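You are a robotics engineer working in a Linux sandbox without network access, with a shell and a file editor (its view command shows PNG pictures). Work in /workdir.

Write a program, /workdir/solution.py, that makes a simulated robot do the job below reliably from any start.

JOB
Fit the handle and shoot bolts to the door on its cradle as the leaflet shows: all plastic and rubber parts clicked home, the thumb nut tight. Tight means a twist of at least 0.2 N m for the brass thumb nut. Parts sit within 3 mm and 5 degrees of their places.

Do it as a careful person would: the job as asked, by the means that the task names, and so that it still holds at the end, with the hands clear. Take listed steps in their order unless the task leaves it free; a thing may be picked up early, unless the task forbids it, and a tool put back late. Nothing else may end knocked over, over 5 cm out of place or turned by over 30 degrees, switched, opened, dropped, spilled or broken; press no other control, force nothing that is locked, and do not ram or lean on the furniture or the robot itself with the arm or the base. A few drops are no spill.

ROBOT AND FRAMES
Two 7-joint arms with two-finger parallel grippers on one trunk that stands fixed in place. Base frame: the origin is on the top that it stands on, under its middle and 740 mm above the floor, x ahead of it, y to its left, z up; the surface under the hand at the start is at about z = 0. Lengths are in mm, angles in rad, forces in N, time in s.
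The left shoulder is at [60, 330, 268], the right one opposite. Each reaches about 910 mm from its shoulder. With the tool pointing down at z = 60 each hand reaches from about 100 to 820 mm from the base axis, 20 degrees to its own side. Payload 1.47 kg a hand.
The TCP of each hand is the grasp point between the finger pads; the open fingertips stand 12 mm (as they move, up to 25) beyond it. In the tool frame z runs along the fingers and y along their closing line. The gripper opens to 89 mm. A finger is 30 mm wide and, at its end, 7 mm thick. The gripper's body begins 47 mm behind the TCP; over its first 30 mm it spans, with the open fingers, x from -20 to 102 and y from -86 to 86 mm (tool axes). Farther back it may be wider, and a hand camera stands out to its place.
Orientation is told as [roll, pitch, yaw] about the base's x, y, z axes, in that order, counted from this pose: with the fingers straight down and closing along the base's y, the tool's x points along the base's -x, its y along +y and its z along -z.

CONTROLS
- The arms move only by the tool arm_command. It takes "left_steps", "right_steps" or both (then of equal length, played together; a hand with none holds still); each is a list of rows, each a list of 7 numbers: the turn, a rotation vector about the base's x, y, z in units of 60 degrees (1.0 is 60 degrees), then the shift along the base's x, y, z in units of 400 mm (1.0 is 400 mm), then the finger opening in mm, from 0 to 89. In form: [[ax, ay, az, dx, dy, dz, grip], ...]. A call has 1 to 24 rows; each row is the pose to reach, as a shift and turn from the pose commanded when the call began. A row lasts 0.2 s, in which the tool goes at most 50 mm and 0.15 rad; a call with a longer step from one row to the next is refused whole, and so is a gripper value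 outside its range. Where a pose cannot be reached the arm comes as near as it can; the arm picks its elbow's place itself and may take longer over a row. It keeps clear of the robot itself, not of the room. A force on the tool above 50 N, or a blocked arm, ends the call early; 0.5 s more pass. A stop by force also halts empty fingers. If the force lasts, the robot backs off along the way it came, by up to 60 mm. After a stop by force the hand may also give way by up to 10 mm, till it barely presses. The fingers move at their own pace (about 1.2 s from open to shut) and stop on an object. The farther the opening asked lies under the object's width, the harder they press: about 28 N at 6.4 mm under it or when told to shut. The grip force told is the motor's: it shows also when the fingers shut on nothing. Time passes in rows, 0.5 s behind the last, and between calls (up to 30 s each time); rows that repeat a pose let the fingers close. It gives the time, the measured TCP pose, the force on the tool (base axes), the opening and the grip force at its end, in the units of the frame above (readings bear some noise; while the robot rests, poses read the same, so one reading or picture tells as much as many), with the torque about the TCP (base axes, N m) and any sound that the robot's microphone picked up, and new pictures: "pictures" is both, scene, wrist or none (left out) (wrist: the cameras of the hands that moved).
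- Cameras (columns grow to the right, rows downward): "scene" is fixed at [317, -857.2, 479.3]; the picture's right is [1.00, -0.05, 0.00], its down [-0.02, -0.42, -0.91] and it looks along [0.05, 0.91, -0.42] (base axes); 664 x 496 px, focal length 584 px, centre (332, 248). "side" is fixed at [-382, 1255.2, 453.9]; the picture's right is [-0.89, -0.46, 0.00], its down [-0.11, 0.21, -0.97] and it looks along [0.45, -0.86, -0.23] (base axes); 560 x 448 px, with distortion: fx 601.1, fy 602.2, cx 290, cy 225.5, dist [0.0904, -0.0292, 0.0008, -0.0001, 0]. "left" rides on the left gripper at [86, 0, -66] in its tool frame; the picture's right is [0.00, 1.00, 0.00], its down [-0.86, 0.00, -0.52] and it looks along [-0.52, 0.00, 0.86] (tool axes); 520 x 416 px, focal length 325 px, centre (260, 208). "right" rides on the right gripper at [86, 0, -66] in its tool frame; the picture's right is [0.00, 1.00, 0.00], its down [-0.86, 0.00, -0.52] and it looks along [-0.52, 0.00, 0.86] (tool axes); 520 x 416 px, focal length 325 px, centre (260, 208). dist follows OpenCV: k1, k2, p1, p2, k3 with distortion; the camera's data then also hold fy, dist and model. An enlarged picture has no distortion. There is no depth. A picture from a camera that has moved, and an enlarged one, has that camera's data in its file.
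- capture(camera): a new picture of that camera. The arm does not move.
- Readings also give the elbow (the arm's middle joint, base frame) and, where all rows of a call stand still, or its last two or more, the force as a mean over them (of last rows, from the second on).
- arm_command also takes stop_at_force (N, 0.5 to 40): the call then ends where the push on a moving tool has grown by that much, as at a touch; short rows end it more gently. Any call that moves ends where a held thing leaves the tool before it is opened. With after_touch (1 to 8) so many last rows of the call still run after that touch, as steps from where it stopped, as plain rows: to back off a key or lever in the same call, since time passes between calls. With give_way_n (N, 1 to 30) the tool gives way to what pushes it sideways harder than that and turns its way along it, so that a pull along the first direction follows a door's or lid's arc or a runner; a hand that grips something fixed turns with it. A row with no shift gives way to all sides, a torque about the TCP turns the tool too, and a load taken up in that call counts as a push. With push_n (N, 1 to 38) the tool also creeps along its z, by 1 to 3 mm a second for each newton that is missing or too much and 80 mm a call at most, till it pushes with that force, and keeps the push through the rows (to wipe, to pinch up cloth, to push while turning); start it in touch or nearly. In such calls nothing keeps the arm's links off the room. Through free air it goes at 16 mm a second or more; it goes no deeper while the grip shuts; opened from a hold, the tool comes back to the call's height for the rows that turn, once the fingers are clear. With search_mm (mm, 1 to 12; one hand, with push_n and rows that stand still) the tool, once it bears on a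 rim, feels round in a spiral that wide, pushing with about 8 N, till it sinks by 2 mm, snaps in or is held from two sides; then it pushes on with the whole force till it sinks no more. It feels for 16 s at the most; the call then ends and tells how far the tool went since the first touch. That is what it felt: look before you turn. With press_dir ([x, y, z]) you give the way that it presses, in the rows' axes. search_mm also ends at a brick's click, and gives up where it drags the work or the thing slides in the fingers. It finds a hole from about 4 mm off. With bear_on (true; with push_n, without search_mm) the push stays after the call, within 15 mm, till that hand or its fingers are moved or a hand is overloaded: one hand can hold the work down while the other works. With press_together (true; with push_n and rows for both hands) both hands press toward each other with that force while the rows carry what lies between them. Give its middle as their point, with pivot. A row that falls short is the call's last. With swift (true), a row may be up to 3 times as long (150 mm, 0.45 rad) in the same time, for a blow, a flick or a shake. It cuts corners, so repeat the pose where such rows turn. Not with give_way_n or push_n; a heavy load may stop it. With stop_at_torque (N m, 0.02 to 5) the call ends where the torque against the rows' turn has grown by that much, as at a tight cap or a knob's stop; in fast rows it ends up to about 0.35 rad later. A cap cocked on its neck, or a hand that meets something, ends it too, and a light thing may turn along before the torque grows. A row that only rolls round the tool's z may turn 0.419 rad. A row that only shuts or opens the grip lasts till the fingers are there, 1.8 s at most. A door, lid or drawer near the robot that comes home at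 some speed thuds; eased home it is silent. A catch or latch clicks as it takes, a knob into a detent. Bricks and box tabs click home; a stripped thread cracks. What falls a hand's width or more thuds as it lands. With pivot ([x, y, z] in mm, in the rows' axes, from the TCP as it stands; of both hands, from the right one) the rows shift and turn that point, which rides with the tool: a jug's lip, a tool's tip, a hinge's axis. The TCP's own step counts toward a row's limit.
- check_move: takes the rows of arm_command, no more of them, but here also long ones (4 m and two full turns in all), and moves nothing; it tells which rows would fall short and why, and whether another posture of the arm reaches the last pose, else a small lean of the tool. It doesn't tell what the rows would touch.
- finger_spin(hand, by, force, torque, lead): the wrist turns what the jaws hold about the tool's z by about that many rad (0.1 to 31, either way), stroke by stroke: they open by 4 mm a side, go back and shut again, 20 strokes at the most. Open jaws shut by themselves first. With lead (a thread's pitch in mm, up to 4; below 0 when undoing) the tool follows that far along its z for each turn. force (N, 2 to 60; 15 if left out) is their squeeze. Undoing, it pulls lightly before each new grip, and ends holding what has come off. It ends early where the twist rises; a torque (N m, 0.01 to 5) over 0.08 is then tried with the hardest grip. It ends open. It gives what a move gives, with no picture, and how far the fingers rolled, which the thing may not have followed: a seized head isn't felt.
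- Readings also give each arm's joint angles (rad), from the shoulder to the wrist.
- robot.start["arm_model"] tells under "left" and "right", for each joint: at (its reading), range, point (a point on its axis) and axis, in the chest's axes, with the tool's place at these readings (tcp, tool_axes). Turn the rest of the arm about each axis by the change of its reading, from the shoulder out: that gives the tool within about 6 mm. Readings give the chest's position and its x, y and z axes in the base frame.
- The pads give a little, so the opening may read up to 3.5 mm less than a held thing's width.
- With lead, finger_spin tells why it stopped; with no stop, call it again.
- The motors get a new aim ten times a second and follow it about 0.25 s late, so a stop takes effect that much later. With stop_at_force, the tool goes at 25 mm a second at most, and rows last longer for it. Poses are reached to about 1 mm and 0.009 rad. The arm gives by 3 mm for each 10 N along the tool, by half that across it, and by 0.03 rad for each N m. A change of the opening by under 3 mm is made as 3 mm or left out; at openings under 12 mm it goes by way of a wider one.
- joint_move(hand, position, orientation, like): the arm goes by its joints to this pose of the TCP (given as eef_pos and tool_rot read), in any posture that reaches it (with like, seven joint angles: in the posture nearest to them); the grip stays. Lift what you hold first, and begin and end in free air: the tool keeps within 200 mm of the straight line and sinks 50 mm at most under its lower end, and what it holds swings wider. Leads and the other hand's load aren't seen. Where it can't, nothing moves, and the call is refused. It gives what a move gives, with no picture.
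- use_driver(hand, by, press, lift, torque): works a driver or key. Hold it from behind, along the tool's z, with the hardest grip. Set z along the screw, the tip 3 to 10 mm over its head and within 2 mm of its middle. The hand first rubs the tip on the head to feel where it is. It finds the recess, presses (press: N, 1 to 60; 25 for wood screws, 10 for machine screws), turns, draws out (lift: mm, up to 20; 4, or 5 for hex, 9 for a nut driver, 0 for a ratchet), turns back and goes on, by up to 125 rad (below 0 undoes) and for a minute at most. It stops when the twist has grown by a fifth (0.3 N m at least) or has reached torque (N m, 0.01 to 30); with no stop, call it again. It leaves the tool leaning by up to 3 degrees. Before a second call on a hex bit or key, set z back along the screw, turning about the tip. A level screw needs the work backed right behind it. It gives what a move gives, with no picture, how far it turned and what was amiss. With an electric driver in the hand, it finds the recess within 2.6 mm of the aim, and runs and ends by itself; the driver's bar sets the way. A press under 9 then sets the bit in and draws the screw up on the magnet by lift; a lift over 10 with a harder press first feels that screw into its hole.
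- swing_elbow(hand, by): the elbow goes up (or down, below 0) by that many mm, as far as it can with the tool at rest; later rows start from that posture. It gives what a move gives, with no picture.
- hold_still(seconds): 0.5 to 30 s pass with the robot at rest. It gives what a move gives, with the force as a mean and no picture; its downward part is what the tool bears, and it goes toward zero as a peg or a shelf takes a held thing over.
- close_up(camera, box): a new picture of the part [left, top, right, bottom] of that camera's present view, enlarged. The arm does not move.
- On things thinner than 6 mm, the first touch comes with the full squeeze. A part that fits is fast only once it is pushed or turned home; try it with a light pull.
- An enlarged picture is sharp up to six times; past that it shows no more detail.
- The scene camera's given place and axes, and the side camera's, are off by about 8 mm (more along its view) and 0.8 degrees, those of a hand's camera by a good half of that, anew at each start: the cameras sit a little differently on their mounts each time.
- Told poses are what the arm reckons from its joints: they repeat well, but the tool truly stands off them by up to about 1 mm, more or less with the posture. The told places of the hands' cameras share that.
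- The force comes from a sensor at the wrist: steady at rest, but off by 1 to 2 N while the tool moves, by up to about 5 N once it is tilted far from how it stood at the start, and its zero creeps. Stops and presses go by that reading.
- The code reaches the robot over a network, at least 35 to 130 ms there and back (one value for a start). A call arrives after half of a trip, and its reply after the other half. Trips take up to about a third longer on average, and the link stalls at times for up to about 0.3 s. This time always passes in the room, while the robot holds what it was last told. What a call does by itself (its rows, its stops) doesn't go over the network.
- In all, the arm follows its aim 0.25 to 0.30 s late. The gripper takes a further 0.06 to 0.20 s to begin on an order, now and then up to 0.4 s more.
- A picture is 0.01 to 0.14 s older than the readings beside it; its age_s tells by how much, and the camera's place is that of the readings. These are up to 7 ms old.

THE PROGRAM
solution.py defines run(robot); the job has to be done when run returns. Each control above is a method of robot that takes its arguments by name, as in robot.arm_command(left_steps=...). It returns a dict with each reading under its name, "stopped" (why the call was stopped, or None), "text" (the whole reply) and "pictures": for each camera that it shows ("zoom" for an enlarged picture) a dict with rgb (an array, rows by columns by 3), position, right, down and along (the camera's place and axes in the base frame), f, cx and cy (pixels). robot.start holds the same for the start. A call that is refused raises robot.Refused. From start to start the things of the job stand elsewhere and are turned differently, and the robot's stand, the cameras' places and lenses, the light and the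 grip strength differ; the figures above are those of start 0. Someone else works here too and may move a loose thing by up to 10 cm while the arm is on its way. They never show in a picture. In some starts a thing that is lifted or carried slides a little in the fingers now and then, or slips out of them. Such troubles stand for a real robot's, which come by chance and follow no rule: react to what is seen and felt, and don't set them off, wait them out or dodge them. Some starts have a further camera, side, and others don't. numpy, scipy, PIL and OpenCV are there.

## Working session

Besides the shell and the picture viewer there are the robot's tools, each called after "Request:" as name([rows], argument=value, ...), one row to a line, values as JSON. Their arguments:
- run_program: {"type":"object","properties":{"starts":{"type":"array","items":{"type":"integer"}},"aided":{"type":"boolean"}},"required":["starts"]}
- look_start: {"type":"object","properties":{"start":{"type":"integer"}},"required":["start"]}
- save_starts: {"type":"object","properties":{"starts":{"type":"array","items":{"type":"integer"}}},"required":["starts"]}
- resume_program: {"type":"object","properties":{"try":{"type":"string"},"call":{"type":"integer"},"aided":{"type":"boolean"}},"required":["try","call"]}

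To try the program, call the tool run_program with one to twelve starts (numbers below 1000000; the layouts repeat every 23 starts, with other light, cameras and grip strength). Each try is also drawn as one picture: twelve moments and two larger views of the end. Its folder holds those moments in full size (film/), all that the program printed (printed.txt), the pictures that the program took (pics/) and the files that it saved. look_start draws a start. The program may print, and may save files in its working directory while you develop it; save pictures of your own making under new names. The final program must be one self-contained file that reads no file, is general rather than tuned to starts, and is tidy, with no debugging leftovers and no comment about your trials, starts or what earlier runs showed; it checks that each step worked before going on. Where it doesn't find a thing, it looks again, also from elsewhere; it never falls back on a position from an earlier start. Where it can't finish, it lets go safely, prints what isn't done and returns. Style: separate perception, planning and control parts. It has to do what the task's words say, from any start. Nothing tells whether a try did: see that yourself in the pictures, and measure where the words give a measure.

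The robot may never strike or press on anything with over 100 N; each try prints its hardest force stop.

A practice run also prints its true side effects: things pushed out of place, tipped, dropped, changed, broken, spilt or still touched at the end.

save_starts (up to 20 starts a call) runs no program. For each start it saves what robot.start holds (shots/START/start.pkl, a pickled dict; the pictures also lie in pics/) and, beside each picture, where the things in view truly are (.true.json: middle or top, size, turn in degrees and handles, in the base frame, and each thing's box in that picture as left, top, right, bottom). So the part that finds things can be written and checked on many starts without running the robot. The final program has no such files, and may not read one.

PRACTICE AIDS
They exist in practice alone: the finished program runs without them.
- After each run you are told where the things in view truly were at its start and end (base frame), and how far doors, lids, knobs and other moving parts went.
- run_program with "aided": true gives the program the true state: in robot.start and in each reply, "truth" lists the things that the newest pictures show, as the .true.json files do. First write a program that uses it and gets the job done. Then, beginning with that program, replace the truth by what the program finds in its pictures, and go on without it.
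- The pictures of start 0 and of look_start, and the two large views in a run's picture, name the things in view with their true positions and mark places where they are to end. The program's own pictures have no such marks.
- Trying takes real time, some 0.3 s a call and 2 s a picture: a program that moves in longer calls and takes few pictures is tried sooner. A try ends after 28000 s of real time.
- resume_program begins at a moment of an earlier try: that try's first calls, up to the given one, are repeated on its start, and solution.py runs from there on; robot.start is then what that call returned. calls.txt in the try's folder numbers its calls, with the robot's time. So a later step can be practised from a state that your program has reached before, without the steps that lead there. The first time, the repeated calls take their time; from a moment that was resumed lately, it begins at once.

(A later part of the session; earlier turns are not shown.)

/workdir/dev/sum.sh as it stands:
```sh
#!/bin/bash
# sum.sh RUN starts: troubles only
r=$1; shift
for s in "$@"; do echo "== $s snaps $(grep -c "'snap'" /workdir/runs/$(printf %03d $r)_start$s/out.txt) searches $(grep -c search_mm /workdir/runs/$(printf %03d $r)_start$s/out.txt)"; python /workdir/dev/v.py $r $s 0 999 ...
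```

```bash
cd /workdir; cp solution.py /tmp/sol_run43.py; mkdir -p dev/keep43 && cp src/*.py dev/keep43/; bash dev/sum.sh 43 52 53 54 55 56 57 58 59 60 61 62 63
```

```text
== 52 snaps 9 searches 1
278 == make_room crank@[124.0 234.6 0.0 y130.1 t0.2] (B[260.3 25.8 66.0 y0.3 t0.0])
284 == make_room crank@[124.7 235.6 0.0 y130.5 t0.2] (B[260.3 25.8 66.0 y0.3 t0.0])
284   < shove (left [134.4 227.3 43.6 y15.0 t138.3] [15.5, -58.0, 0.0] True) 15.7s
743 the fingers did not shut on the guide as they should
748   < inspect False 4.8s
1072 the thumb nut resists 0.26 N m, 0.5 mm above its seat
== 53 snaps 9 searches 3
649 the fingers did not shut on the guide as they should
938 the thumb nut resists 0.28 N m, -0.4 mm above its seat
      2 990   < lower False 0.0s
== 54 snaps 9 searches 3
142 the fingers did not shut on the clip as they should
149   < inspect False 3.8s
180   < inspect False 1.8s
240   < inspect False 2.1s
340   < inspect False 1.7s
353   < inspect False 2.2s
365   < inspect False 2.0s
376   < inspect False 2.3s
391   < inspect False 1.6s
      2 406   < inspect False 2.1s
      3 718   < lower False 0.0s
1231 the thumb nut resists 0.28 N m, 0.4 mm above its seat
== 55 snaps 9 searches 1
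301 the left hand did not get there: stopped in row 1 (left hand): the held thing left the tool; the commanded pose is now the measured one
444 the fingers did not shut on the clip as they should
449   < inspect False 2.6s
653 == make_room guide@[149.1 -231.9 7.0 y-132.8 t89.9] (B[279.0 -145.6 70.2 y0.0 t0.0] B[279.0 -215.6 70.2 y0.0 t0.0])
658 == make_room guide@[149.1 -231.7 7.0 y-133.2 t89.8] (B[279.0 -145.6 70.2 y0.0 t0.0] B[279.0 -215.6 70.2 y0.0 t0.0])
658   < shove (right [153.2 -257.4 31.9 y-165.0 t138.3] [-23.3, 86.9, 0.0] False) 5.0s
892 the fingers don't hold the thumb nut as they should
898   < inspect False 2.3s
927 the fingers don't hold the thumb nut as they should
974   < inspect False 2.7s
1188 the thumb nut resists 0.28 N m, -0.7 mm above its seat
== 56 snaps 9 searches 2
210 the door caught on the spindle
#218 t332.1 joint  r 176.0,-96.8,167.8 -0.004,-0.326,2.857 F-1.0,1.1,0.2 g13.2/2 stopped (right hand): the held thing left the tool {'heard': 'thud'}
333 the right arm was stopped: stopped (right hand): the held thing left the tool; the commanded pose is now the measured one
338   < inspect False 4.5s
#321 t492.1 arm_c {'push_n': 25, 'give_way_n': 2} r 229.6,-373.9,110.7 0.002,-0.117,2.88 F-5.6,-1.0,27.0 g0.0/22  {'heard': 'snap, pop'}
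680 == make_room guide@[245.4 -588.1 12.8 y-8.1 t180.0] (B[278.7 -445.7 70.2 y-0.1 t0.0] B[278.6 -515.7 70.2 y-0.1 t0.0])
686 == make_room guide@[245.8 -588.7 12.8 y-8.2 t179.9] (B[278.7 -445.7 70.2 y-0.1 t0.0] B[278.6 -515.7 70.2 y-0.1 t0.0])
686   < shove (right [282.1 -597.1 36.1 y-90.0 t167.4] [-130.0, 0.0, 0.0] False) 1.7s
#528 t802.8 arm_c  r 488.9,-596.4,131.2 -0.817,0.483,2.719 F-0.7,-0.1,0.7 g0.0/11 STOP 18 (right hand): the held thing left the tool {'heard': 'thud'}
814 the fingers don't hold the guide as they should
818   < inspect False 3.8s
972   < lower False 0.0s
992 == make_room thumb nut@[426.0 -621.9 2.7 y-86.4 t92.5] (B[259.2 -376.4 85.0 y-0.1 t0.0])
997 == make_room thumb nut@[426.3 -622.0 3.1 y-89.3 t90.7] (B[259.2 -376.4 85.0 y-0.1 t0.0])
997   < shove (right [434.4 -621.8 41.4 y90.7 t180.0] [40.0, 0.5, 0.0] True) 2.2s
1022   < inspect False 2.7s
1225 the thumb nut resists 0.34 N m, 0.1 mm above its seat
      2 1260   < lower False 0.0s
1301 the right arm was stopped: stopped (right hand): the held thing left the tool; the commanded pose is now the measured one
1306   < inspect False 7.1s
1406 the fingers don't hold the buffer as they should
1410   < inspect False 6.5s
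1428   < inspect False 2.7s
1522 the right arm was stopped: stopped (right hand): the held thing left the tool; the commanded pose is now the measured one
1525   < inspect False 5.4s
== 57 snaps 9 searches 1
850 the fingers don't hold the thumb nut as they should
1052 the thumb nut resists 0.25 N m, -0.1 mm above its seat
      2 1091   < lower False 0.0s
== 58 snaps 9 searches 3
834 the washer is not where it was seen
1048 the thumb nut resists 0.27 N m, -0.9 mm above its seat
1119 == make_room buffer@[122.6 -16.1 7.8 y154.4 t90.3] (B[319.4 275.1 64.0 y0.1 t0.0])
1125 == make_room buffer@[122.7 -16.3 7.8 y154.4 t90.2] (B[319.4 275.1 64.0 y0.1 t0.0])
1125   < shove (right [138.7 -43.4 29.1 y-150.0 t167.4] [-10.0, 17.3, 0.0] False) 3.8s
== 59 snaps 9 searches 18
252 the right hand did not get there: stopped in row 1 (right hand): the held thing left the tool; the commanded pose is now the measured one
422 == make_room clip@[151.2 -233.9 6.9 y-121.0 t90.5] (B[280.4 -174.3 74.0 y-0.1 t0.0])
425 == make_room clip@[151.3 -233.8 6.9 y-121.5 t90.5] (B[280.4 -174.3 74.0 y-0.1 t0.0])
425   < shove (right [156.8 -255.0 33.9 y180.0 t156.5] [0.0, 60.0, 0.0] False) 7.4s
552   < lower False 0.1s
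601   < inspect False 3.9s
      3 676   < lower False 0.1s
779 the clip did not go into its place
      2 897   < lower False 0.1s
1000   < inspect False 5.9s
1426 the right hand did not get there: stopped in row 1 (right hand): the held thing left the tool; the commanded pose is now the measured one
1617 the thumb nut resists 0.26 N m, 0.4 mm above its seat
== 60 snaps 9 searches 0
936 the thumb nut resists 0.28 N m, 0.3 mm above its seat
940 == make_room buffer@[63.1 -57.0 7.8 y87.0 t90.2] (B[320.3 -124.3 64.0 y0.1 t0.0] B[319.8 175.7 64.0 y0.1 t0.0])
948 == make_room buffer@[63.1 -56.9 7.8 y87.1 t90.3] (B[320.3 -124.3 64.0 y0.1 t0.0] B[319.8 175.7 64.0 y0.1 t0.0])
948   < shove (left [36.3 -78.4 30.0 y-60.0 t154.8] [77.9, 45.0, 0.0] False) 7.3s
1064   < inspect False 5.5s
== 61 snaps 9 searches 1
292 the fingers did not shut on the crank as they should
296   < inspect False 2.7s
752 == make_room guide@[88.0 -1.1 7.0 y116.7 t89.9] (B[279.0 -16.3 70.2 y-0.1 t0.0])
778 == make_room guide@[87.8 -0.9 7.0 y116.5 t89.9] (B[279.0 -16.3 70.2 y-0.1 t0.0])
778   < shove (left [93.6 32.7 29.9 y180.0 t142.2] [-0.0, -130.0, 0.0] False) 2.5s
841   < inspect False 4.2s
1136 the thumb nut resists 0.29 N m, 1.5 mm above its seat
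== 62 snaps 9 searches 3
1036 the thumb nut resists 0.27 N m, 0.3 mm above its seat
== 63 snaps 9 searches 1
216 the door slipped or met something on its way
263 the fingers don't hold the door as they should
998 the fingers don't hold the thumb nut as they should
1196 the thumb nut resists 0.26 N m, 0.2 mm above its seat
```

```bash
cd /workdir && python dev/v.py 43 59 425 700 2 | cut -c1-210 | head -150
```

```text
#254 t425.4 joint  r 211.5,-237.2,158.7 -0.002,-0.051,3.138 F0.2,0.0,-0.1 g0.0/22
  > pose_from_two Fit([151.4 -233.7 7.5 y-121.2 t91.1] s0.75 n298) f122 f123 share (1.00 0.95) misfit 0.6
  < journey (inf None None) 0.4s
425 == make_room clip@[151.3 -233.8 6.9 y-121.5 t90.5] (B[280.4 -174.3 74.0 y-0.1 t0.0])
425 == shove clip@[151.3 -233.8 6.9 y-121.5 t90.5]
425   < shove (right [156.8 -255.0 33.9 y180.0 t156.5] [0.0, 60.0, 0.0] False) 7.4s
#256 t438.2 joint  r 156.8,-254.6,88.6 -0.352,0.22,-0.005 F0.4,-0.5,-0.3 g0.0/22
#257 t441.0 arm_c {saf: 5} r 156.9,-255.2,34.5 -0.352,0.218,0.003 F0.2,-0.3,-0.2 g0.0/23
#258 t443.5 arm_c {saf: 6} r 157.2,-219.5,34.5 -0.346,0.221,0.004 F0.3,-0.4,-0.2 g0.0/22 STOP 9 (right hand): F
#259 t444.9 arm_c {saf: 6} r 156.9,-211.1,34.9 -0.347,0.221,0.004 F0.3,-0.3,-0.3 g0.0/22 STOP 4 (right hand): F
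#260 t446.4 arm_c {saf: 6} r 156.5,-201.1,33.9 -0.351,0.222,0.002 F0.3,-0.2,-0.2 g0.0/23 STOP 4 (right hand): F
#261 t447.2 arm_c  r 156.3,-203.4,33.7 -0.351,0.222,0.002 F0.2,-0.3,-0.2 g0.0/23
#262 t448.3 arm_c  r 156.5,-203.7,88.8 -0.347,0.22,0.003 F0.2,-0.2,-0.5 g0.0/23
448 == inspect clip@[151.0 -179.9 6.9 y-121.5 t90.5]
#263 t449.6 joint  r 165.0,-183.2,111.9 -0.002,0.252,0.003 F0.4,0.1,-0.4 g0.0/23
  > pose_from_one Fit([155.4 -192.4 6.9 y96.3 t90.1] s0.75 n125) f124 share (0.96) misfit 27.0
#265 t453.1 joint  r 156.2,-127.2,159.5 0.002,-0.049,-1.569 F0.1,-0.2,0.0 g0.0/22
  > pose_from_two Fit([154.7 -192.6 7.9 y93.4 t88.2] s0.73 n285) f125 f126 share (0.95 0.91) misfit 1.8
  < journey (18.52 Grip(r [147.5 -193.3 30.6 y-173.7 t162.1] w14/30 room2.2 hold[-0.0, 0.7, 15.7]) Grip(r [437.2 -77.7 31.6 y-53.7 t162.1] w14/23 room3.2 hold[0.0, 0.7, 15.7] -> [432.6 -71.3 7.9 y-143.7 t90.1])
#267 t465.2 joint  r 147.7,-193.3,85.9 -0.002,0.311,0.108 F0.7,0.5,0.2 g0.0/22
#268 t466.7 arm_c  r 147.7,-193.2,85.9 -0.002,0.311,0.108 F0.6,0.4,0.0 g29.9/0
  > fit Fit([155.4 -192.6 6.9 y96.6 t90.3] s0.82 n136) f127 share (1.00) misfit 0.3
#270 t469.9 arm_c {saf: 5} r 147.7,-193.3,30.8 -0.003,0.311,0.115 F0.5,0.2,0.0 g29.9/0
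#271 t471.3 arm_c  r 147.7,-193.3,30.8 -0.003,0.311,0.115 F0.6,0.2,0.0 g14.1/28
#272 t472.1 arm_c  r 147.3,-194.1,60.8 0.0,0.311,0.117 F0.7,0.2,-0.3 g14.1/28
#273 t473.2 arm_c  r 147.5,-193.1,125.2 0.0,0.311,0.117 F0.5,0.2,-0.3 g14.1/28
#274 t479.3 joint  r 437.7,-77.6,120.7 0.002,0.307,2.203 F-0.3,-1.0,0.1 g14.1/28
#275 t480.4 arm_c  r 437.2,-77.4,56.5 -0.002,0.314,2.203 F-0.2,-1.0,0.4 g14.1/28
  > pose_in_hand Fit([431.6 -73.0 32.4 y-143.6 t91.5] s0.82 n87) f128 share (1.00) misfit 2.2
#277 t481.4 arm_c  r 437.5,-75.0,44.7 0.002,0.342,2.203 F-0.2,-1.0,0.2 g14.1/28
#278 t482.4 arm_c {saf: 3} r 437.6,-75.4,36.9 0.002,0.342,2.204 F-0.1,-1.1,0.1 g14.1/28
#279 t484.1 arm_c {saf: 3} r 437.9,-75.4,30.8 -0.002,0.334,2.203 F-0.4,-0.9,0.3 g14.1/28 STOP 2 (right hand): F
#280 t485.1 arm_c  r 437.9,-75.4,30.7 -0.002,0.334,2.203 F-0.2,-0.8,0.1 g22.9/0
#281 t486.2 arm_c  r 437.4,-75.1,85.4 -0.003,0.334,2.203 F-0.2,-1.2,-0.3 g22.9/0
  > fit Fit([433.7 -70.7 6.9 y-144.2 t90.5] s0.82 n136) f129 share (1.00) misfit 1.3
  < journey (11.31 Grip(r [443.7 -84.4 29.8 y125.6 t134.5] w14/30 room1.9 hold[0.0, 4.9, -1.4]) Grip(r [300.4 -162.8 93.3 y29.9 t135.0] w14/23 room2.3 hold[0.0, 4.9, -1.4] -> [280.4 -174.3 76.5 y-60.1 t0.0])) 0
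#283 t487.6 arm_c  r 438.3,-75.2,115.9 -0.003,0.334,2.203 F0.0,-1.0,0.2 g22.9/0
#284 t493.3 joint  r 444.3,-84.2,114.9 -0.003,0.796,-0.949 F0.9,1.8,0.0 g22.9/0
#285 t494.1 arm_c  r 443.8,-84.5,84.4 -0.005,0.798,-0.951 F0.9,1.8,0.0 g22.9/0
#286 t495.2 arm_c  r 443.7,-84.5,85.3 -0.01,0.789,-0.955 F1.0,1.8,0.1 g29.7/0
  > fit Fit([434.6 -70.2 6.9 y35.6 t90.7] s0.82 n123) f130 share (1.00) misfit 1.0
#288 t498.3 arm_c {saf: 5} r 443.9,-84.2,29.6 -0.007,0.798,-0.951 F1.0,1.8,0.1 g29.7/0
#289 t499.8 arm_c  r 443.9,-84.2,29.6 -0.007,0.798,-0.951 F0.9,1.8,0.2 g12.8/28
#290 t500.6 arm_c  r 443.7,-84.5,59.7 -0.007,0.797,-0.953 F0.8,1.6,0.0 g12.8/28
#291 t501.7 arm_c  r 443.4,-84.2,123.8 -0.001,0.798,-0.95 F0.7,1.9,0.0 g12.8/29
#292 t505.6 joint  r 300.8,-162.7,153.8 -0.003,-0.785,-2.618 F1.1,0.5,-0.7 g12.8/28
#293 t506.5 arm_c  r 300.5,-163.1,122.7 -0.002,-0.785,-2.62 F1.0,0.4,-0.4 g12.8/28
  > pose_in_hand Fit([280.5 -174.4 107.1 y-60.2 t0.1] s0.80 n42) f131 share (0.54) misfit 0.9
  > fit Fit([257.2 -177.4 66.2 y-0.2 t0.3] s0.57 n235) f132 share (0.85) misfit 0.2
  seat shift [-3.13 -3.19  0.  ]
#295 t507.7 arm_c  r 297.2,-165.8,112.4 0.0,-0.785,-2.62 F1.0,0.6,-0.4 g12.8/28
#296 t508.9 arm_c {saf: 3} r 297.4,-165.8,102.2 0.0,-0.787,-2.62 F1.0,0.4,-0.5 g12.8/28
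#297 t510.0 arm_c {saf: 3} r 297.6,-165.6,101.4 0.0,-0.787,-2.62 F1.0,0.8,0.5 g12.8/28 STOP 2 (right hand): F
#298 t511.4 arm_c {'push_n': 6, 'give_way_n': 1.5} r 297.6,-165.8,100.9 0.0,-0.789,-2.619 F1.6,0.1,5.7 g12.8/28
#299 t512.3 arm_c  r 297.9,-165.7,101.3 -0.002,-0.787,-2.62 F0.6,0.0,0.5 g12.8/28
#300 t513.3 arm_c {saf: 3} r 298.8,-165.6,101.3 0.0,-0.785,-2.62 F1.2,0.6,0.3 g12.8/28 STOP 2 (right hand): F
#301 t530.5 arm_c {'push_n': 8, 'search_mm': 3} r 298.3,-165.2,100.3 0.0,-0.792,-2.587 F1.1,-0.9,6.8 g12.8/28  {'the right tool went since the first touch': [-0.9, 0.3, -0.8]}
#302 t531.4 arm_c  r 298.3,-164.3,100.6 0.005,-0.789,-2.581 F-0.2,-0.9,1.8 g12.8/28
#303 t532.4 arm_c {saf: 3} r 299.4,-164.0,100.9 0.003,-0.787,-2.58 F1.1,0.5,1.5 g12.8/28 STOP 2 (right hand): F
#304 t549.7 arm_c {'push_n': 8, 'search_mm': 3} r 299.5,-163.0,100.0 -0.002,-0.799,-2.51 F-3.3,0.7,7.7 g12.8/28  {'the right tool went since the first touch': [-0.4, 0.9, -0.7]}
#305 t550.5 arm_c  r 302.4,-162.4,101.0 0.004,-0.792,-2.53 F0.8,0.5,-0.1 g12.8/28
#306 t551.5 arm_c {saf: 3} r 302.9,-162.3,101.0 0.004,-0.792,-2.53 F1.2,0.4,0.5 g12.8/28 STOP 2 (right hand): F
552   < lower False 0.1s
#307 t553.2 arm_c {saf: 4} r 302.7,-162.3,110.1 0.003,-0.791,-2.54 F0.8,0.2,-0.6 g12.8/28
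#308 t554.0 arm_c  r 302.4,-162.5,140.0 0.003,-0.791,-2.54 F1.1,0.5,-0.6 g12.8/28
#309 t555.0 joint  r 300.6,-163.0,153.9 0.0,-0.787,-2.624 F1.1,0.4,-0.6 g12.8/28
#310 t555.8 arm_c  r 300.1,-162.6,122.6 0.0,-0.786,-2.614 F1.1,0.3,-0.7 g12.8/28
  > pose_in_hand Fit([280.2 -174.1 108.1 y-59.8 t0.1] s0.65 n50) f133 share (0.77) misfit 1.1
  > fit Fit([260.3 -174.2 66.0 y0.3 t0.3] s0.29 n266) f134 share (0.28) misfit 0.3
  seat shift [0. 0. 0.]
#312 t557.0 arm_c  r 299.2,-163.6,111.9 0.0,-0.786,-2.625 F0.9,0.4,-0.3 g12.8/28
#313 t558.2 arm_c {saf: 3} r 299.6,-162.9,103.1 0.0,-0.784,-2.614 F1.0,0.3,-0.2 g12.8/28
#314 t559.3 arm_c {saf: 3} r 299.9,-162.9,100.7 0.0,-0.786,-2.616 F1.2,0.1,1.0 g12.8/28 STOP 3 (right hand): F
#315 t560.8 arm_c {'push_n': 6, 'give_way_n': 1.5} r 300.0,-163.0,100.6 0.0,-0.787,-2.625 F2.2,-0.2,5.6 g12.8/28
#316 t561.6 arm_c  r 300.7,-162.9,100.9 0.0,-0.785,-2.623 F0.4,0.1,1.1 g12.8/28
#317 t562.6 arm_c {saf: 3} r 301.2,-162.7,101.1 0.0,-0.784,-2.625 F1.3,0.7,1.0 g12.8/28 STOP 2 (right hand): F
#318 t579.9 arm_c {'push_n': 8, 'search_mm': 3} r 301.8,-162.0,100.4 0.007,-0.789,-2.586 F0.3,0.3,7.0 g12.8/28  {'the right tool went since the first touch': [0.1, 0.7, -0.5]}
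#319 t580.7 arm_c  r 303.3,-160.6,101.3 0.007,-0.789,-2.595 F1.0,0.3,-0.4 g12.8/28
#320 t581.7 arm_c {saf: 3} r 303.6,-160.5,101.1 0.007,-0.789,-2.595 F1.2,0.6,0.9 g12.8/28 STOP 2 (right hand): F
#321 t593.3 arm_c {'push_n': 8, 'search_mm': 3} r 306.2,-157.7,91.6 0.007,-0.812,-2.541 F0.9,0.2,1.9 g12.8/27 STOP 4 (right hand): sank {'the right tool went since the first touch': [1.8, 2.5, -8.8]}
#322 t594.2 arm_c  r 307.0,-158.0,91.8 0.007,-0.812,-2.541 F0.6,0.2,0.6 g12.8/28
#323 t595.4 arm_c  r 307.0,-158.0,91.8 0.007,-0.812,-2.541 F1.0,0.4,-0.5 g23.1/0
#324 t596.5 arm_c  r 306.2,-158.4,147.4 0.01,-0.803,-2.543 F0.8,0.3,-0.5 g23.1/0
  > fit Fit([279.3 -172.5 75.7 y-60.1 t0.1] s0.28 n137) f135 share (0.00) misfit 2.1
596 == inspect clip@[280.4 -174.3 75.7 y-60.1 t0.0]
#326 t598.8 joint  r 278.1,-183.0,186.3 0.003,0.252,-1.835 F0.0,0.4,0.3 g23.1/0
  > pose_from_one Fit([287.0 -175.8 80.9 y87.6 t89.4] s0.60 n157) f136 share (0.00) misfit 13.7
#328 t601.4 joint  r 259.5,-168.5,183.9 0.0,-0.05,-0.256 F0.0,-0.2,0.3 g23.1/0
  > pose_from_two Fit([287.0 -175.5 81.7 y88.0 t88.4] s0.43 n310) f137 f138 share (0.00 0.00) misfit 1.0
  scan 2.7s: ?crank 0.29 [322,-342,28] t180; guide 0.52 [550,-543,10] t0; guide 0.66 [60,-506,7] t90; guide 0.73 [595,-410,7] t90; guide 0.76 [317,-639,7] t90; thumb nut 0.71 [257,-479,20] t0; ?thumb nut 0.21 [
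601   < inspect False 3.9s
601 == inspect clip@[301.6 -159.4 60.9 y126.1 t89.9]
#334 t606.7 joint  r 303.3,-169.3,166.3 0.0,0.248,-0.789 F0.5,0.6,0.3 g23.1/0
  > pose_from_one Fit([294.0 -165.5 60.9 y-51.1 t89.6] s0.81 n154) f139 share (1.00) misfit 17.2
  < journey (13.96 Grip(l [306.4 -155.5 86.2 y38.8 t135.4] w14/30 room3.1 hold[-0.0, -7.1, -2.1]) Grip(l [302.2 -161.8 92.6 y-150.1 t135.0] w14/23 room5.0 hold[0.0, -7.1, -2.1] -> [280.4 -174.3 76.5 y119.9 t0.0
#336 t609.3 joint  r 435.2,-487.1,257.6 0.035,0.135,-1.417 F0.1,0.2,0.5 g23.1/0
#337 t611.3 joint  r 169.3,-825.1,330.8 0.005,0.002,-2.098 F0.0,-0.2,0.2 g23.1/0
#338 t613.4 joint  l 583.8,372.9,226.0 -0.253,-0.347,-0.892 F0.4,-0.3,-0.6 g21.1/0
#339 t615.5 joint  l 306.2,-154.8,141.0 -0.007,-0.778,-2.459 F0.1,-0.1,-0.5 g21.1/0
#340 t616.7 arm_c  l 306.5,-154.7,141.0 -0.007,-0.778,-2.457 F0.1,0.0,-0.4 g30.4/0
  > fit Fit([293.2 -165.9 61.0 y-53.5 t89.8] s0.83 n152) f140 share (1.00) misfit 1.2
#342 t619.9 arm_c {saf: 5} l 306.3,-156.4,85.7 0.002,-0.784,-2.505 F0.1,-0.1,-0.4 g30.4/0
#343 t621.3 arm_c  l 306.5,-156.7,87.0 0.003,-0.784,-2.505 F0.2,-0.3,-0.1 g13.2/28
#344 t623.0 arm_c {saf: 4} l 306.4,-156.6,95.3 0.002,-0.784,-2.505 F0.1,-0.1,-0.4 g13.2/28
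#345 t623.8 arm_c  l 305.8,-156.5,125.5 0.009,-0.782,-2.515 F-0.5,0.1,-0.5 g13.2/27
#346 t624.7 arm_c  l 306.5,-156.8,155.4 0.01,-0.78,-2.515 F0.0,0.1,-0.3 g13.2/28
#347 t630.2 joint  l 301.8,-162.0,153.0 0.004,0.787,0.524 F0.0,-0.1,-0.4 g13.2/28
#348 t631.0 arm_c  l 302.7,-161.5,123.1 -0.002,0.785,0.522 F0.0,0.0,-0.4 g13.2/28
  > pose_in_hand Fit([280.4 -174.6 106.8 y120.0 t0.1] s0.62 n68) f141 share (1.00) misfit 0.2
  > fit Fit([260.4 -175.6 66.0 y-1.1 t0.3] s0.72 n169) f142 share (0.68) misfit 0.7
  seat shift [-0.02 -1.71  0.  ]
#350 t632.2 arm_c  l 302.7,-163.2,110.9 -0.002,0.785,0.522 F0.0,0.0,-0.3 g13.2/28
#351 t633.3 arm_c {saf: 3} l 302.7,-163.4,103.2 -0.002,0.785,0.522 F0.1,0.0,-0.4 g13.2/28
#352 t634.5 arm_c {saf: 3} l 302.8,-162.2,100.3 -0.004,0.787,0.516 F0.1,0.1,0.4 g13.2/28 STOP 3 (left hand): F
#353 t635.9 arm_c {'push_n': 6, 'give_way_n': 1.5} l 303.1,-162.2,100.1 -0.015,0.787,0.506 F0.7,0.6,4.9 g13.2/28
#354 t636.8 arm_c  l 303.2,-162.4,100.1 -0.011,0.785,0.508 F-0.2,0.8,2.4 g13.2/28
#355 t637.8 arm_c {saf: 3} l 303.1,-162.5,100.2 -0.009,0.784,0.51 F0.0,0.1,0.6 g13.2/28 STOP 2 (left hand): F
#356 t655.0 arm_c {'push_n': 8, 'search_mm': 3} l 303.6,-162.1,99.3 -0.017,0.789,0.455 F2.0,-1.4,7.2 g12.8/28  {'the left tool went since the first touch': [-0.3, 0.8, -0.7]}
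#357 t655.9 arm_c  l 302.9,-161.7,99.4 -0.01,0.788,0.44 F1.6,0.0,3.3 g12.8/27
#358 t656.9 arm_c {saf: 3} l 303.2,-162.2,99.5 -0.004,0.787,0.442 F0.6,0.6,1.5 g12.8/28 STOP 2 (left hand): F
#359 t674.2 arm_c {'push_n': 8, 'search_mm': 3} l 303.7,-162.4,98.2 -0.009,0.787,0.398 F0.0,4.3,8.5 g12.8/27  {'the left tool went since the first touch': [0.7, -0.6, -1.1]}
#360 t675.0 arm_c  l 304.4,-164.5,98.5 -0.007,0.79,0.414 F0.4,1.4,3.0 g12.8/28
#361 t676.1 arm_c {saf: 3} l 304.4,-164.8,98.6 -0.009,0.789,0.415 F0.6,0.3,1.2 g12.8/28 STOP 3 (left hand): F
676   < lower False 0.1s
#362 t677.8 arm_c {saf: 4} l 303.6,-164.6,107.5 -0.009,0.787,0.415 F0.0,0.1,-0.3 g12.8/28
#363 t678.6 arm_c  l 303.7,-164.8,137.1 -0.005,0.782,0.417 F-0.2,0.2,-0.5 g12.8/28
#364 t679.7 joint  l 302.0,-161.9,152.5 -0.002,0.784,0.523 F0.1,0.2,-0.3 g12.8/28
#365 t680.5 arm_c  l 302.4,-161.6,123.4 0.004,0.783,0.522 F0.3,0.0,-0.4 g12.8/28
  > pose_in_hand Fit([280.1 -173.9 107.0 y119.7 t0.3] s0.86 n65) f143 share (1.00) misfit 0.6
  > fit Fit([261.4 -175.6 66.1 y-0.6 t0.3] s0.46 n162) f144 share (0.61) misfit 0.4
  seat shift [ 1.05 -1.52  0.  ]
#367 t681.6 arm_c  l 304.3,-163.0,111.5 -0.007,0.787,0.515 F0.0,0.3,-0.1 g12.8/28
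#368 t682.7 arm_c {saf: 3} l 305.5,-162.4,103.4 -0.007,0.785,0.515 F0.0,0.1,-0.2 g12.8/28
#369 t684.0 arm_c {saf: 3} l 305.5,-162.8,98.7 -0.007,0.785,0.515 F0.3,0.3,0.7 g12.8/28 STOP 3 (left hand): F
#370 t685.4 arm_c {'push_n': 6, 'give_way_n': 1.5} l 305.6,-163.1,98.4 -0.012,0.791,0.512 F0.6,0.5,5.6 g12.8/28
#371 t686.2 arm_c  l 305.5,-163.2,98.5 -0.007,0.788,0.513 F-0.2,0.7,2.7 g12.8/28
#372 t687.3 arm_c {saf: 3} l 305.6,-163.4,98.6 -0.007,0.787,0.515 F0.4,0.2,1.5 g12.8/28 STOP 2 (left hand): F
```

```bash
cd /workdir && python dev/v.py 43 59 700 1130 2 | grep -v "arm_c  \|joint \|{saf: [345]}" | cut -c1-200 | head -110; cat dev/show.py; grep -n "def clip_shape" -A10 src/20_shapes.py; grep -n "def crank_shape" -A12 src/20_shapes.py
```

```text
#373 t704.6 arm_c {'push_n': 8, 'search_mm': 3} l 305.5,-163.3,97.1 -0.014,0.793,0.463 F1.9,0.5,6.3 g12.8/28  {'the left tool went since the first touch': [-0.7, 0.3, -1.1]}
#376 t717.7 arm_c {'push_n': 8, 'search_mm': 3} l 299.3,-164.6,96.8 -0.014,0.788,0.405 F-0.1,-2.2,6.8 g12.8/28  {'the left tool went since the first touch': [-5.5, -0.5, -0.6]}
720   < lower False 0.1s
  > pose_in_hand Fit([280.4 -174.9 106.9 y120.1 t0.2] s0.89 n65) f145 share (1.00) misfit 0.2
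  > fit Fit([260.6 -175.2 66.1 y-0.9 t0.3] s0.79 n167) f146 share (0.91) misfit 0.6
  seat shift [ 0.21 -1.15  0.  ]
#387 t729.1 arm_c {'push_n': 6, 'give_way_n': 1.5} l 303.1,-164.1,96.7 -0.012,0.789,0.515 F0.4,0.7,5.3 g12.8/28
#390 t748.3 arm_c {'push_n': 8, 'search_mm': 3} l 303.2,-164.4,95.5 -0.021,0.784,0.477 F1.7,-2.0,7.0 g13.2/28  {'the left tool went since the first touch': [-1.2, 0.6, -1.4]}
#393 t767.5 arm_c {'push_n': 8, 'search_mm': 3} l 304.0,-164.6,95.1 -0.014,0.789,0.397 F-1.2,4.5,9.2 g12.8/28  {'the left tool went since the first touch': [0.8, -0.6, -0.5]}
769   < lower False 0.1s
772 == recover left
  < placement Grip(l [449.1 -54.1 34.4 y-120.0 t135.2] w15/24 room6.3 hold[-0.5, -7.4, -1.8]) 0.2s
779 the clip did not go into its place
779 == inspect clip@[436.0 -75.8 11.9 y149.9 t0.1]
  > pose_from_one Fit([433.2 -83.4 11.6 y180.0 t179.9] s0.84 n123) f147 share (1.00) misfit 29.0
  > pose_from_two Fit([433.2 -83.4 11.8 y180.0 t179.8] s0.83 n303) f148 f149 share (1.00 1.00) misfit 0.3
  < journey (16.54 Grip(l [437.6 -66.8 25.6 y-105.3 t114.9] w14/30 room1.5 hold[0.0, -6.0, -3.2]) Grip(l [436.0 -107.9 30.1 y-90.0 t155.0] w14/23 room1.4 hold[-0.0, -6.0, -3.2] -> [436.0 -93.8 12.9 y1
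  > fit Fit([433.3 -83.0 11.6 y164.9 t179.7] s0.82 n122) f150 share (1.00) misfit 0.4
  > pose_in_hand Fit([436.5 -94.7 36.7 y-179.9 t90.0] s0.57 n127) f151 share (0.73) misfit 0.7
  > fit Fit([436.1 -93.2 6.9 y-179.6 t90.0] s0.41 n181) f152 share (0.71) misfit 0.6
825 == inspect clip@[436.0 -93.8 6.9 y-180.0 t90.0]
  > pose_from_one Fit([436.2 -87.5 6.9 y-179.4 t90.3] s0.81 n123) f153 share (1.00) misfit 19.5
  < journey (9.24 Grip(r [436.4 -109.9 28.1 y90.6 t114.7] w14/30 room4.1 hold[-0.0, 10.5, -1.0]) Grip(r [298.8 -163.7 98.8 y29.9 t155.0] w14/23 room5.6 hold[0.0, 10.5, -1.0] -> [280.4 -174.3 76.5 y-60
  > fit Fit([436.2 -87.7 6.9 y0.8 t90.5] s0.83 n120) f154 share (0.96) misfit 0.2
  > pose_in_hand Fit([280.2 -175.8 107.7 y-59.9 t0.1] s0.79 n48) f155 share (0.79) misfit 1.3
  > fit Fit([259.1 -178.0 66.1 y-0.5 t0.3] s0.53 n243) f156 share (0.93) misfit 0.2
  seat shift [-1.2  -3.76  0.  ]
#443 t857.0 arm_c {'push_n': 6, 'give_way_n': 1.5} r 298.9,-165.7,106.3 0.003,-0.438,-2.619 F0.5,-0.7,7.6 g12.8/28
#446 t876.2 arm_c {'push_n': 8, 'search_mm': 3} r 302.3,-165.6,105.6 0.0,-0.442,-2.703 F-0.2,2.1,6.0 g12.8/28  {'the right tool went since the first touch': [1.3, -0.5, -0.6]}
#449 t895.4 arm_c {'push_n': 8, 'search_mm': 3} r 304.4,-166.4,104.7 0.002,-0.438,-2.712 F2.5,2.6,8.2 g12.8/28  {'the right tool went since the first touch': [0.7, -0.5, -0.6]}
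897   < lower False 0.1s
  > pose_in_hand Fit([279.9 -176.8 108.0 y-59.9 t0.2] s0.82 n81) f157 share (0.73) misfit 1.2
  > fit Fit([258.3 -177.3 66.2 y-0.5 t0.3] s0.67 n237) f158 share (0.94) misfit 0.3
  seat shift [-2.   -3.12  0.  ]
#460 t906.6 arm_c {'push_n': 6, 'give_way_n': 1.5} r 296.9,-165.0,105.0 0.002,-0.441,-2.622 F0.4,-0.5,6.3 g12.8/28
#463 t925.7 arm_c {'push_n': 8, 'search_mm': 3} r 298.8,-164.2,104.5 0.0,-0.44,-2.651 F0.8,0.2,7.9 g12.8/28  {'the right tool went since the first touch': [0.6, 0.2, -0.5]}
#466 t944.8 arm_c {'push_n': 8, 'search_mm': 3} r 301.0,-164.3,104.1 -0.005,-0.438,-2.71 F1.7,-0.3,7.2 g12.8/28  {'the right tool went since the first touch': [0.1, -0.5, -0.2]}
947   < lower False 0.1s
  > pose_in_hand Fit([280.3 -176.4 108.6 y-59.9 t0.2] s0.83 n80) f159 share (0.48) misfit 0.9
  > fit Fit([259.0 -177.2 66.2 y-0.3 t0.3] s0.73 n243) f160 share (0.94) misfit 0.1
  seat shift [-1.31 -2.93  0.  ]
#477 t956.3 arm_c {'push_n': 6, 'give_way_n': 1.5} r 300.1,-163.4,103.8 -0.004,-0.441,-2.622 F0.8,-0.1,5.5 g12.8/28
#480 t975.6 arm_c {'push_n': 8, 'search_mm': 3} r 301.4,-161.8,103.9 -0.005,-0.44,-2.611 F2.7,-2.2,8.9 g12.8/28  {'the right tool went since the first touch': [0.1, 0.8, -0.2]}
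#483 t991.9 arm_c {'push_n': 8, 'search_mm': 3} r 304.3,-157.3,94.7 -0.009,-0.459,-2.58 F0.0,0.3,1.8 g12.8/28 STOP 4 (right hand): sank {'the right tool went since the first touch': [3.0, 3.2, -8.9]}
  > fit Fit([278.8 -176.1 75.7 y-59.8 t0.0] s0.19 n150) f161 share (0.00) misfit 1.2
995 == inspect clip@[279.1 -177.2 75.7 y-59.8 t0.0]
  > pose_from_one Fit([282.3 -171.2 80.9 y-179.8 t90.2] s0.70 n120) f162 share (0.00) misfit 13.5
  > pose_from_two Fit([282.3 -171.2 81.1 y-179.9 t91.4] s0.45 n301) f163 f164 share (0.00 0.00) misfit 0.3
  scan 4.5s: ?crank 0.29 [322,-342,28] t180; guide 0.52 [550,-543,10] t0; guide 0.66 [60,-506,7] t90; guide 0.73 [595,-410,7] t90; guide 0.76 [317,-639,7] t90; thumb nut 0.71 [257,-479,20] t0; ?thumb 
1000   < inspect False 5.9s
1000 == inspect clip@[307.3 -174.5 60.9 y133.1 t89.9]
  > pose_from_one Fit([307.5 -174.6 60.8 y132.5 t89.8] s0.79 n110) f165 share (0.99) misfit 0.2
  < journey (14.37 Grip(r [311.4 -187.3 80.5 y-47.5 t179.8] w12/19 room0.8 hold[-6.0, -12.0, 5.8]) Grip(r [447.7 -73.3 27.5 y12.5 t179.8] w12/21 room1.9 hold[-6.0, -12.0, 5.8] -> [434.7 -70.3 7.9 y101
  > fit Fit([307.4 -174.7 60.8 y40.2 t89.6] s0.74 n122) f166 share (0.96) misfit 0.3
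  > pose_in_hand Fit([436.4 -72.1 34.0 y12.7 t89.9] s0.80 n85) f167 share (0.93) misfit 3.6
  < placement None 0.0s
  < placement None 0.0s
  < placement None 0.0s
  < placement Grip(r [446.5 -74.1 29.1 y-0.0 t180.0] w12/21 room3.5 hold[-3.3, -13.1, 3.9]) 0.5s
  > pose_in_hand Fit([436.1 -70.4 36.3 y0.0 t89.8] s0.65 n89) f168 share (0.90) misfit 0.3
  > fit Fit([435.7 -69.7 7.0 y-2.3 t89.9] s0.56 n154) f169 share (0.70) misfit 1.1
  < journey (9.03 Grip(r [438.4 -92.0 28.0 y67.5 t114.7] w14/30 room1.3 hold[0.0, 10.5, -1.0]) Grip(r [298.8 -163.7 98.8 y29.9 t155.0] w14/23 room5.6 hold[0.0, 10.5, -1.0] -> [280.4 -174.3 76.5 y-60.1
  > fit Fit([434.0 -68.7 7.0 y-0.5 t89.7] s0.79 n122) f170 share (1.00) misfit 2.1
  > pose_in_hand Fit([280.5 -175.7 106.6 y-60.0 t0.5] s0.68 n85) f171 share (0.82) misfit 1.3
  > fit Fit([260.4 -177.6 66.1 y-0.2 t0.3] s0.37 n243) f172 share (0.57) misfit 0.0
  seat shift [ 0.05 -3.32  0.  ]
  > fit Fit([278.9 -177.6 76.0 y-59.9 t0.2] s0.90 n154) f173 share (1.00) misfit 1.6
  > fit Fit([259.0 -177.5 66.0 y-0.6 t0.3] s0.50 n214) f174 share (0.97) misfit 0.3
  seat shift [-1.35 -3.32  0.  ]
1065 == press clip@[278.9 -177.6 76.0 y-59.9 t0.2] B[279.0 -177.6 74.0 y-0.1 t0.0]
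1065   < touch (right [281.0 -181.1 110.6 y120.0 t180.0]) 0.1s
#538 t1073.9 arm_c {'push_n': 13, 'give_way_n': 2} r 282.8,-180.6,110.3 0.0,0.0,-1.049 F-1.4,-0.5,12.3 g0.0/22
#539 t1075.8 arm_c {'push_n': 25, 'give_way_n': 2} r 283.0,-180.6,108.9 0.007,0.01,-1.047 F-1.6,-0.4,24.1 g0.0/22  {'heard': 'snap'}
1078 done: click the clips home
1078 == fit_parts guide (B[239.8 -105.2 70.2 y-0.1 t0.0] B[240.0 -35.2 70.2 y-0.1 t0.0] B[279.5 -245.3 70.2 y-0.1 t0.0] B[279
1078 == inspect guide@[319.5 -636.9 7.0 y134.1 t89.9]
  > pose_from_one Fit([320.4 -637.9 7.0 y134.0 t90.1] s0.79 n254) f175 share (0.94) misfit 1.3
  < journey (14.08 Grip(r [303.7 -654.0 28.7 y-135.9 t154.9] w38/54 room0.7 hold[0.0, 0.7, 12.7]) Grip(r [228.8 -566.8 41.1 y89.8 t115.0] w38/47 room3.4 hold[-0.0, 0.7, 12.7] -> [228.9 -545.1 17.9 y-0
  > fit Fit([321.8 -636.3 7.0 y133.9 t89.9] s0.70 n186) f176 share (0.99) misfit 2.2
#552 joint_move REFUSED it found no way there; nothing moved
  > pose_in_hand Fit([228.6 -544.1 44.7 y-0.2 t0.1] s0.74 n155) f177 share (0.50) misfit 0.6
  > fit Fit([320.7 -490.3 -0.1 y-0.1 t0.0] s0.90 n117) f178
  seat shift [1.73 0.93 0.  ]
  > fit Fit([230.7 -544.6 13.9 y-0.4 t0.1] s0.82 n146) f179 share (0.97) misfit 0.6
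  < journey (0.73 Grip(r [230.7 -544.7 43.2 y-0.4 t179.9] w14/30 room3.6 hold[0.0, 0.0, 3.6]) Grip(r [239.8 -105.2 102.0 y-0.1 t180.0] w14/23 room2.3 hold[-0.0, -0.0, 3.6] -> [239.8 -105.2 72.7 y179.9
  > fit Fit([229.8 -545.0 13.9 y179.0 t0.2] s0.75 n157) f180 share (0.94) misfit 1.2
"""show.py RUN START n n n ...: sheet of overlay frames -> /tmp/a.png"""
from PIL import Image
import glob,sys
run,start=int(sys.argv[1]),sys.argv[2]
ims=[Image.open(glob.glob('/workdir/runs/%03d_start%s/f%03d_*'%(run,start,int(k)))[0]).resize((416,333)) for k in sys.argv[3:]]
c=min(len(ims),3 if len(ims)!=4 else 2); r=-(-len(ims)//c)
s=Image.new('RGB',(416*c,333*r))
for k,i in enumerate(ims): s.paste(i,((k%c)*416,(k//c)*333))
s.save('/tmp/a.png')
163:def clip_shape():
164-    return Shape(0.7).cylinder(7, 0, 9.8).cone(7, 9.8, 4.5, 11.6, edges="").circle(3, 0)
165-
166-
167-def guide_shape():
168-    s = Shape(1.0).box(-18.8, 18.8, -6.8, 6.8, 4.5, 12.8, "top sides")
169-    s.line((-7, -6.8, 4.5), (7, -6.8, 4.5)).line((-7, 6.8, 4.5), (7, 6.8, 4.5))
170-    for k in (-1, 1):
171-        s.box(6.9 * k, 19 * k, -7, 7, 0, 4.5, "foot sides")
172-        s.cylinder(2.5, -6, 0, 13 * k, 0, "sides", 12).cone(1.5, -7, 2.5, -6, 13 * k, 0, "foot sides", 12)
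173-    return s
140:def crank_shape():
141-    plate = [(-27, -7), (-10, -13), (10, -13), (27, -7), (27, 7), (10, 13), (-10, 13), (-27, 7)]
142-    s = Shape(1.2).prism(plate, 0, 4).box(-9, 9, -9, 9, 4, 16)
143-    s.outline(rectangle(-4.25, 4.25, -4.25, 4.25), 16).outline(rectangle(-4.25, 4.25, -4.25, 4.25), 0)
144-    for x in (-20, 20):
145-        s.cylinder(3, 4, 15.5, x, 0, "sides", 12).cone(3, 15.5, 2, 16.5, x, 0, "top sides", 12)
146-    return s
147-
148-
149-def bolt_shape():
150-    s = Shape(3.0).prism(BOLT_OUTLINE, 0, 3.8)
151-    s.spacing = 0.6
152-    return s.circle(3.35, 3.8).circle(3.35, 0)
```

```bash
cd /workdir && python dev/show.py 43 59 131 132 137 141 142 143
```

```text
(no output)
```

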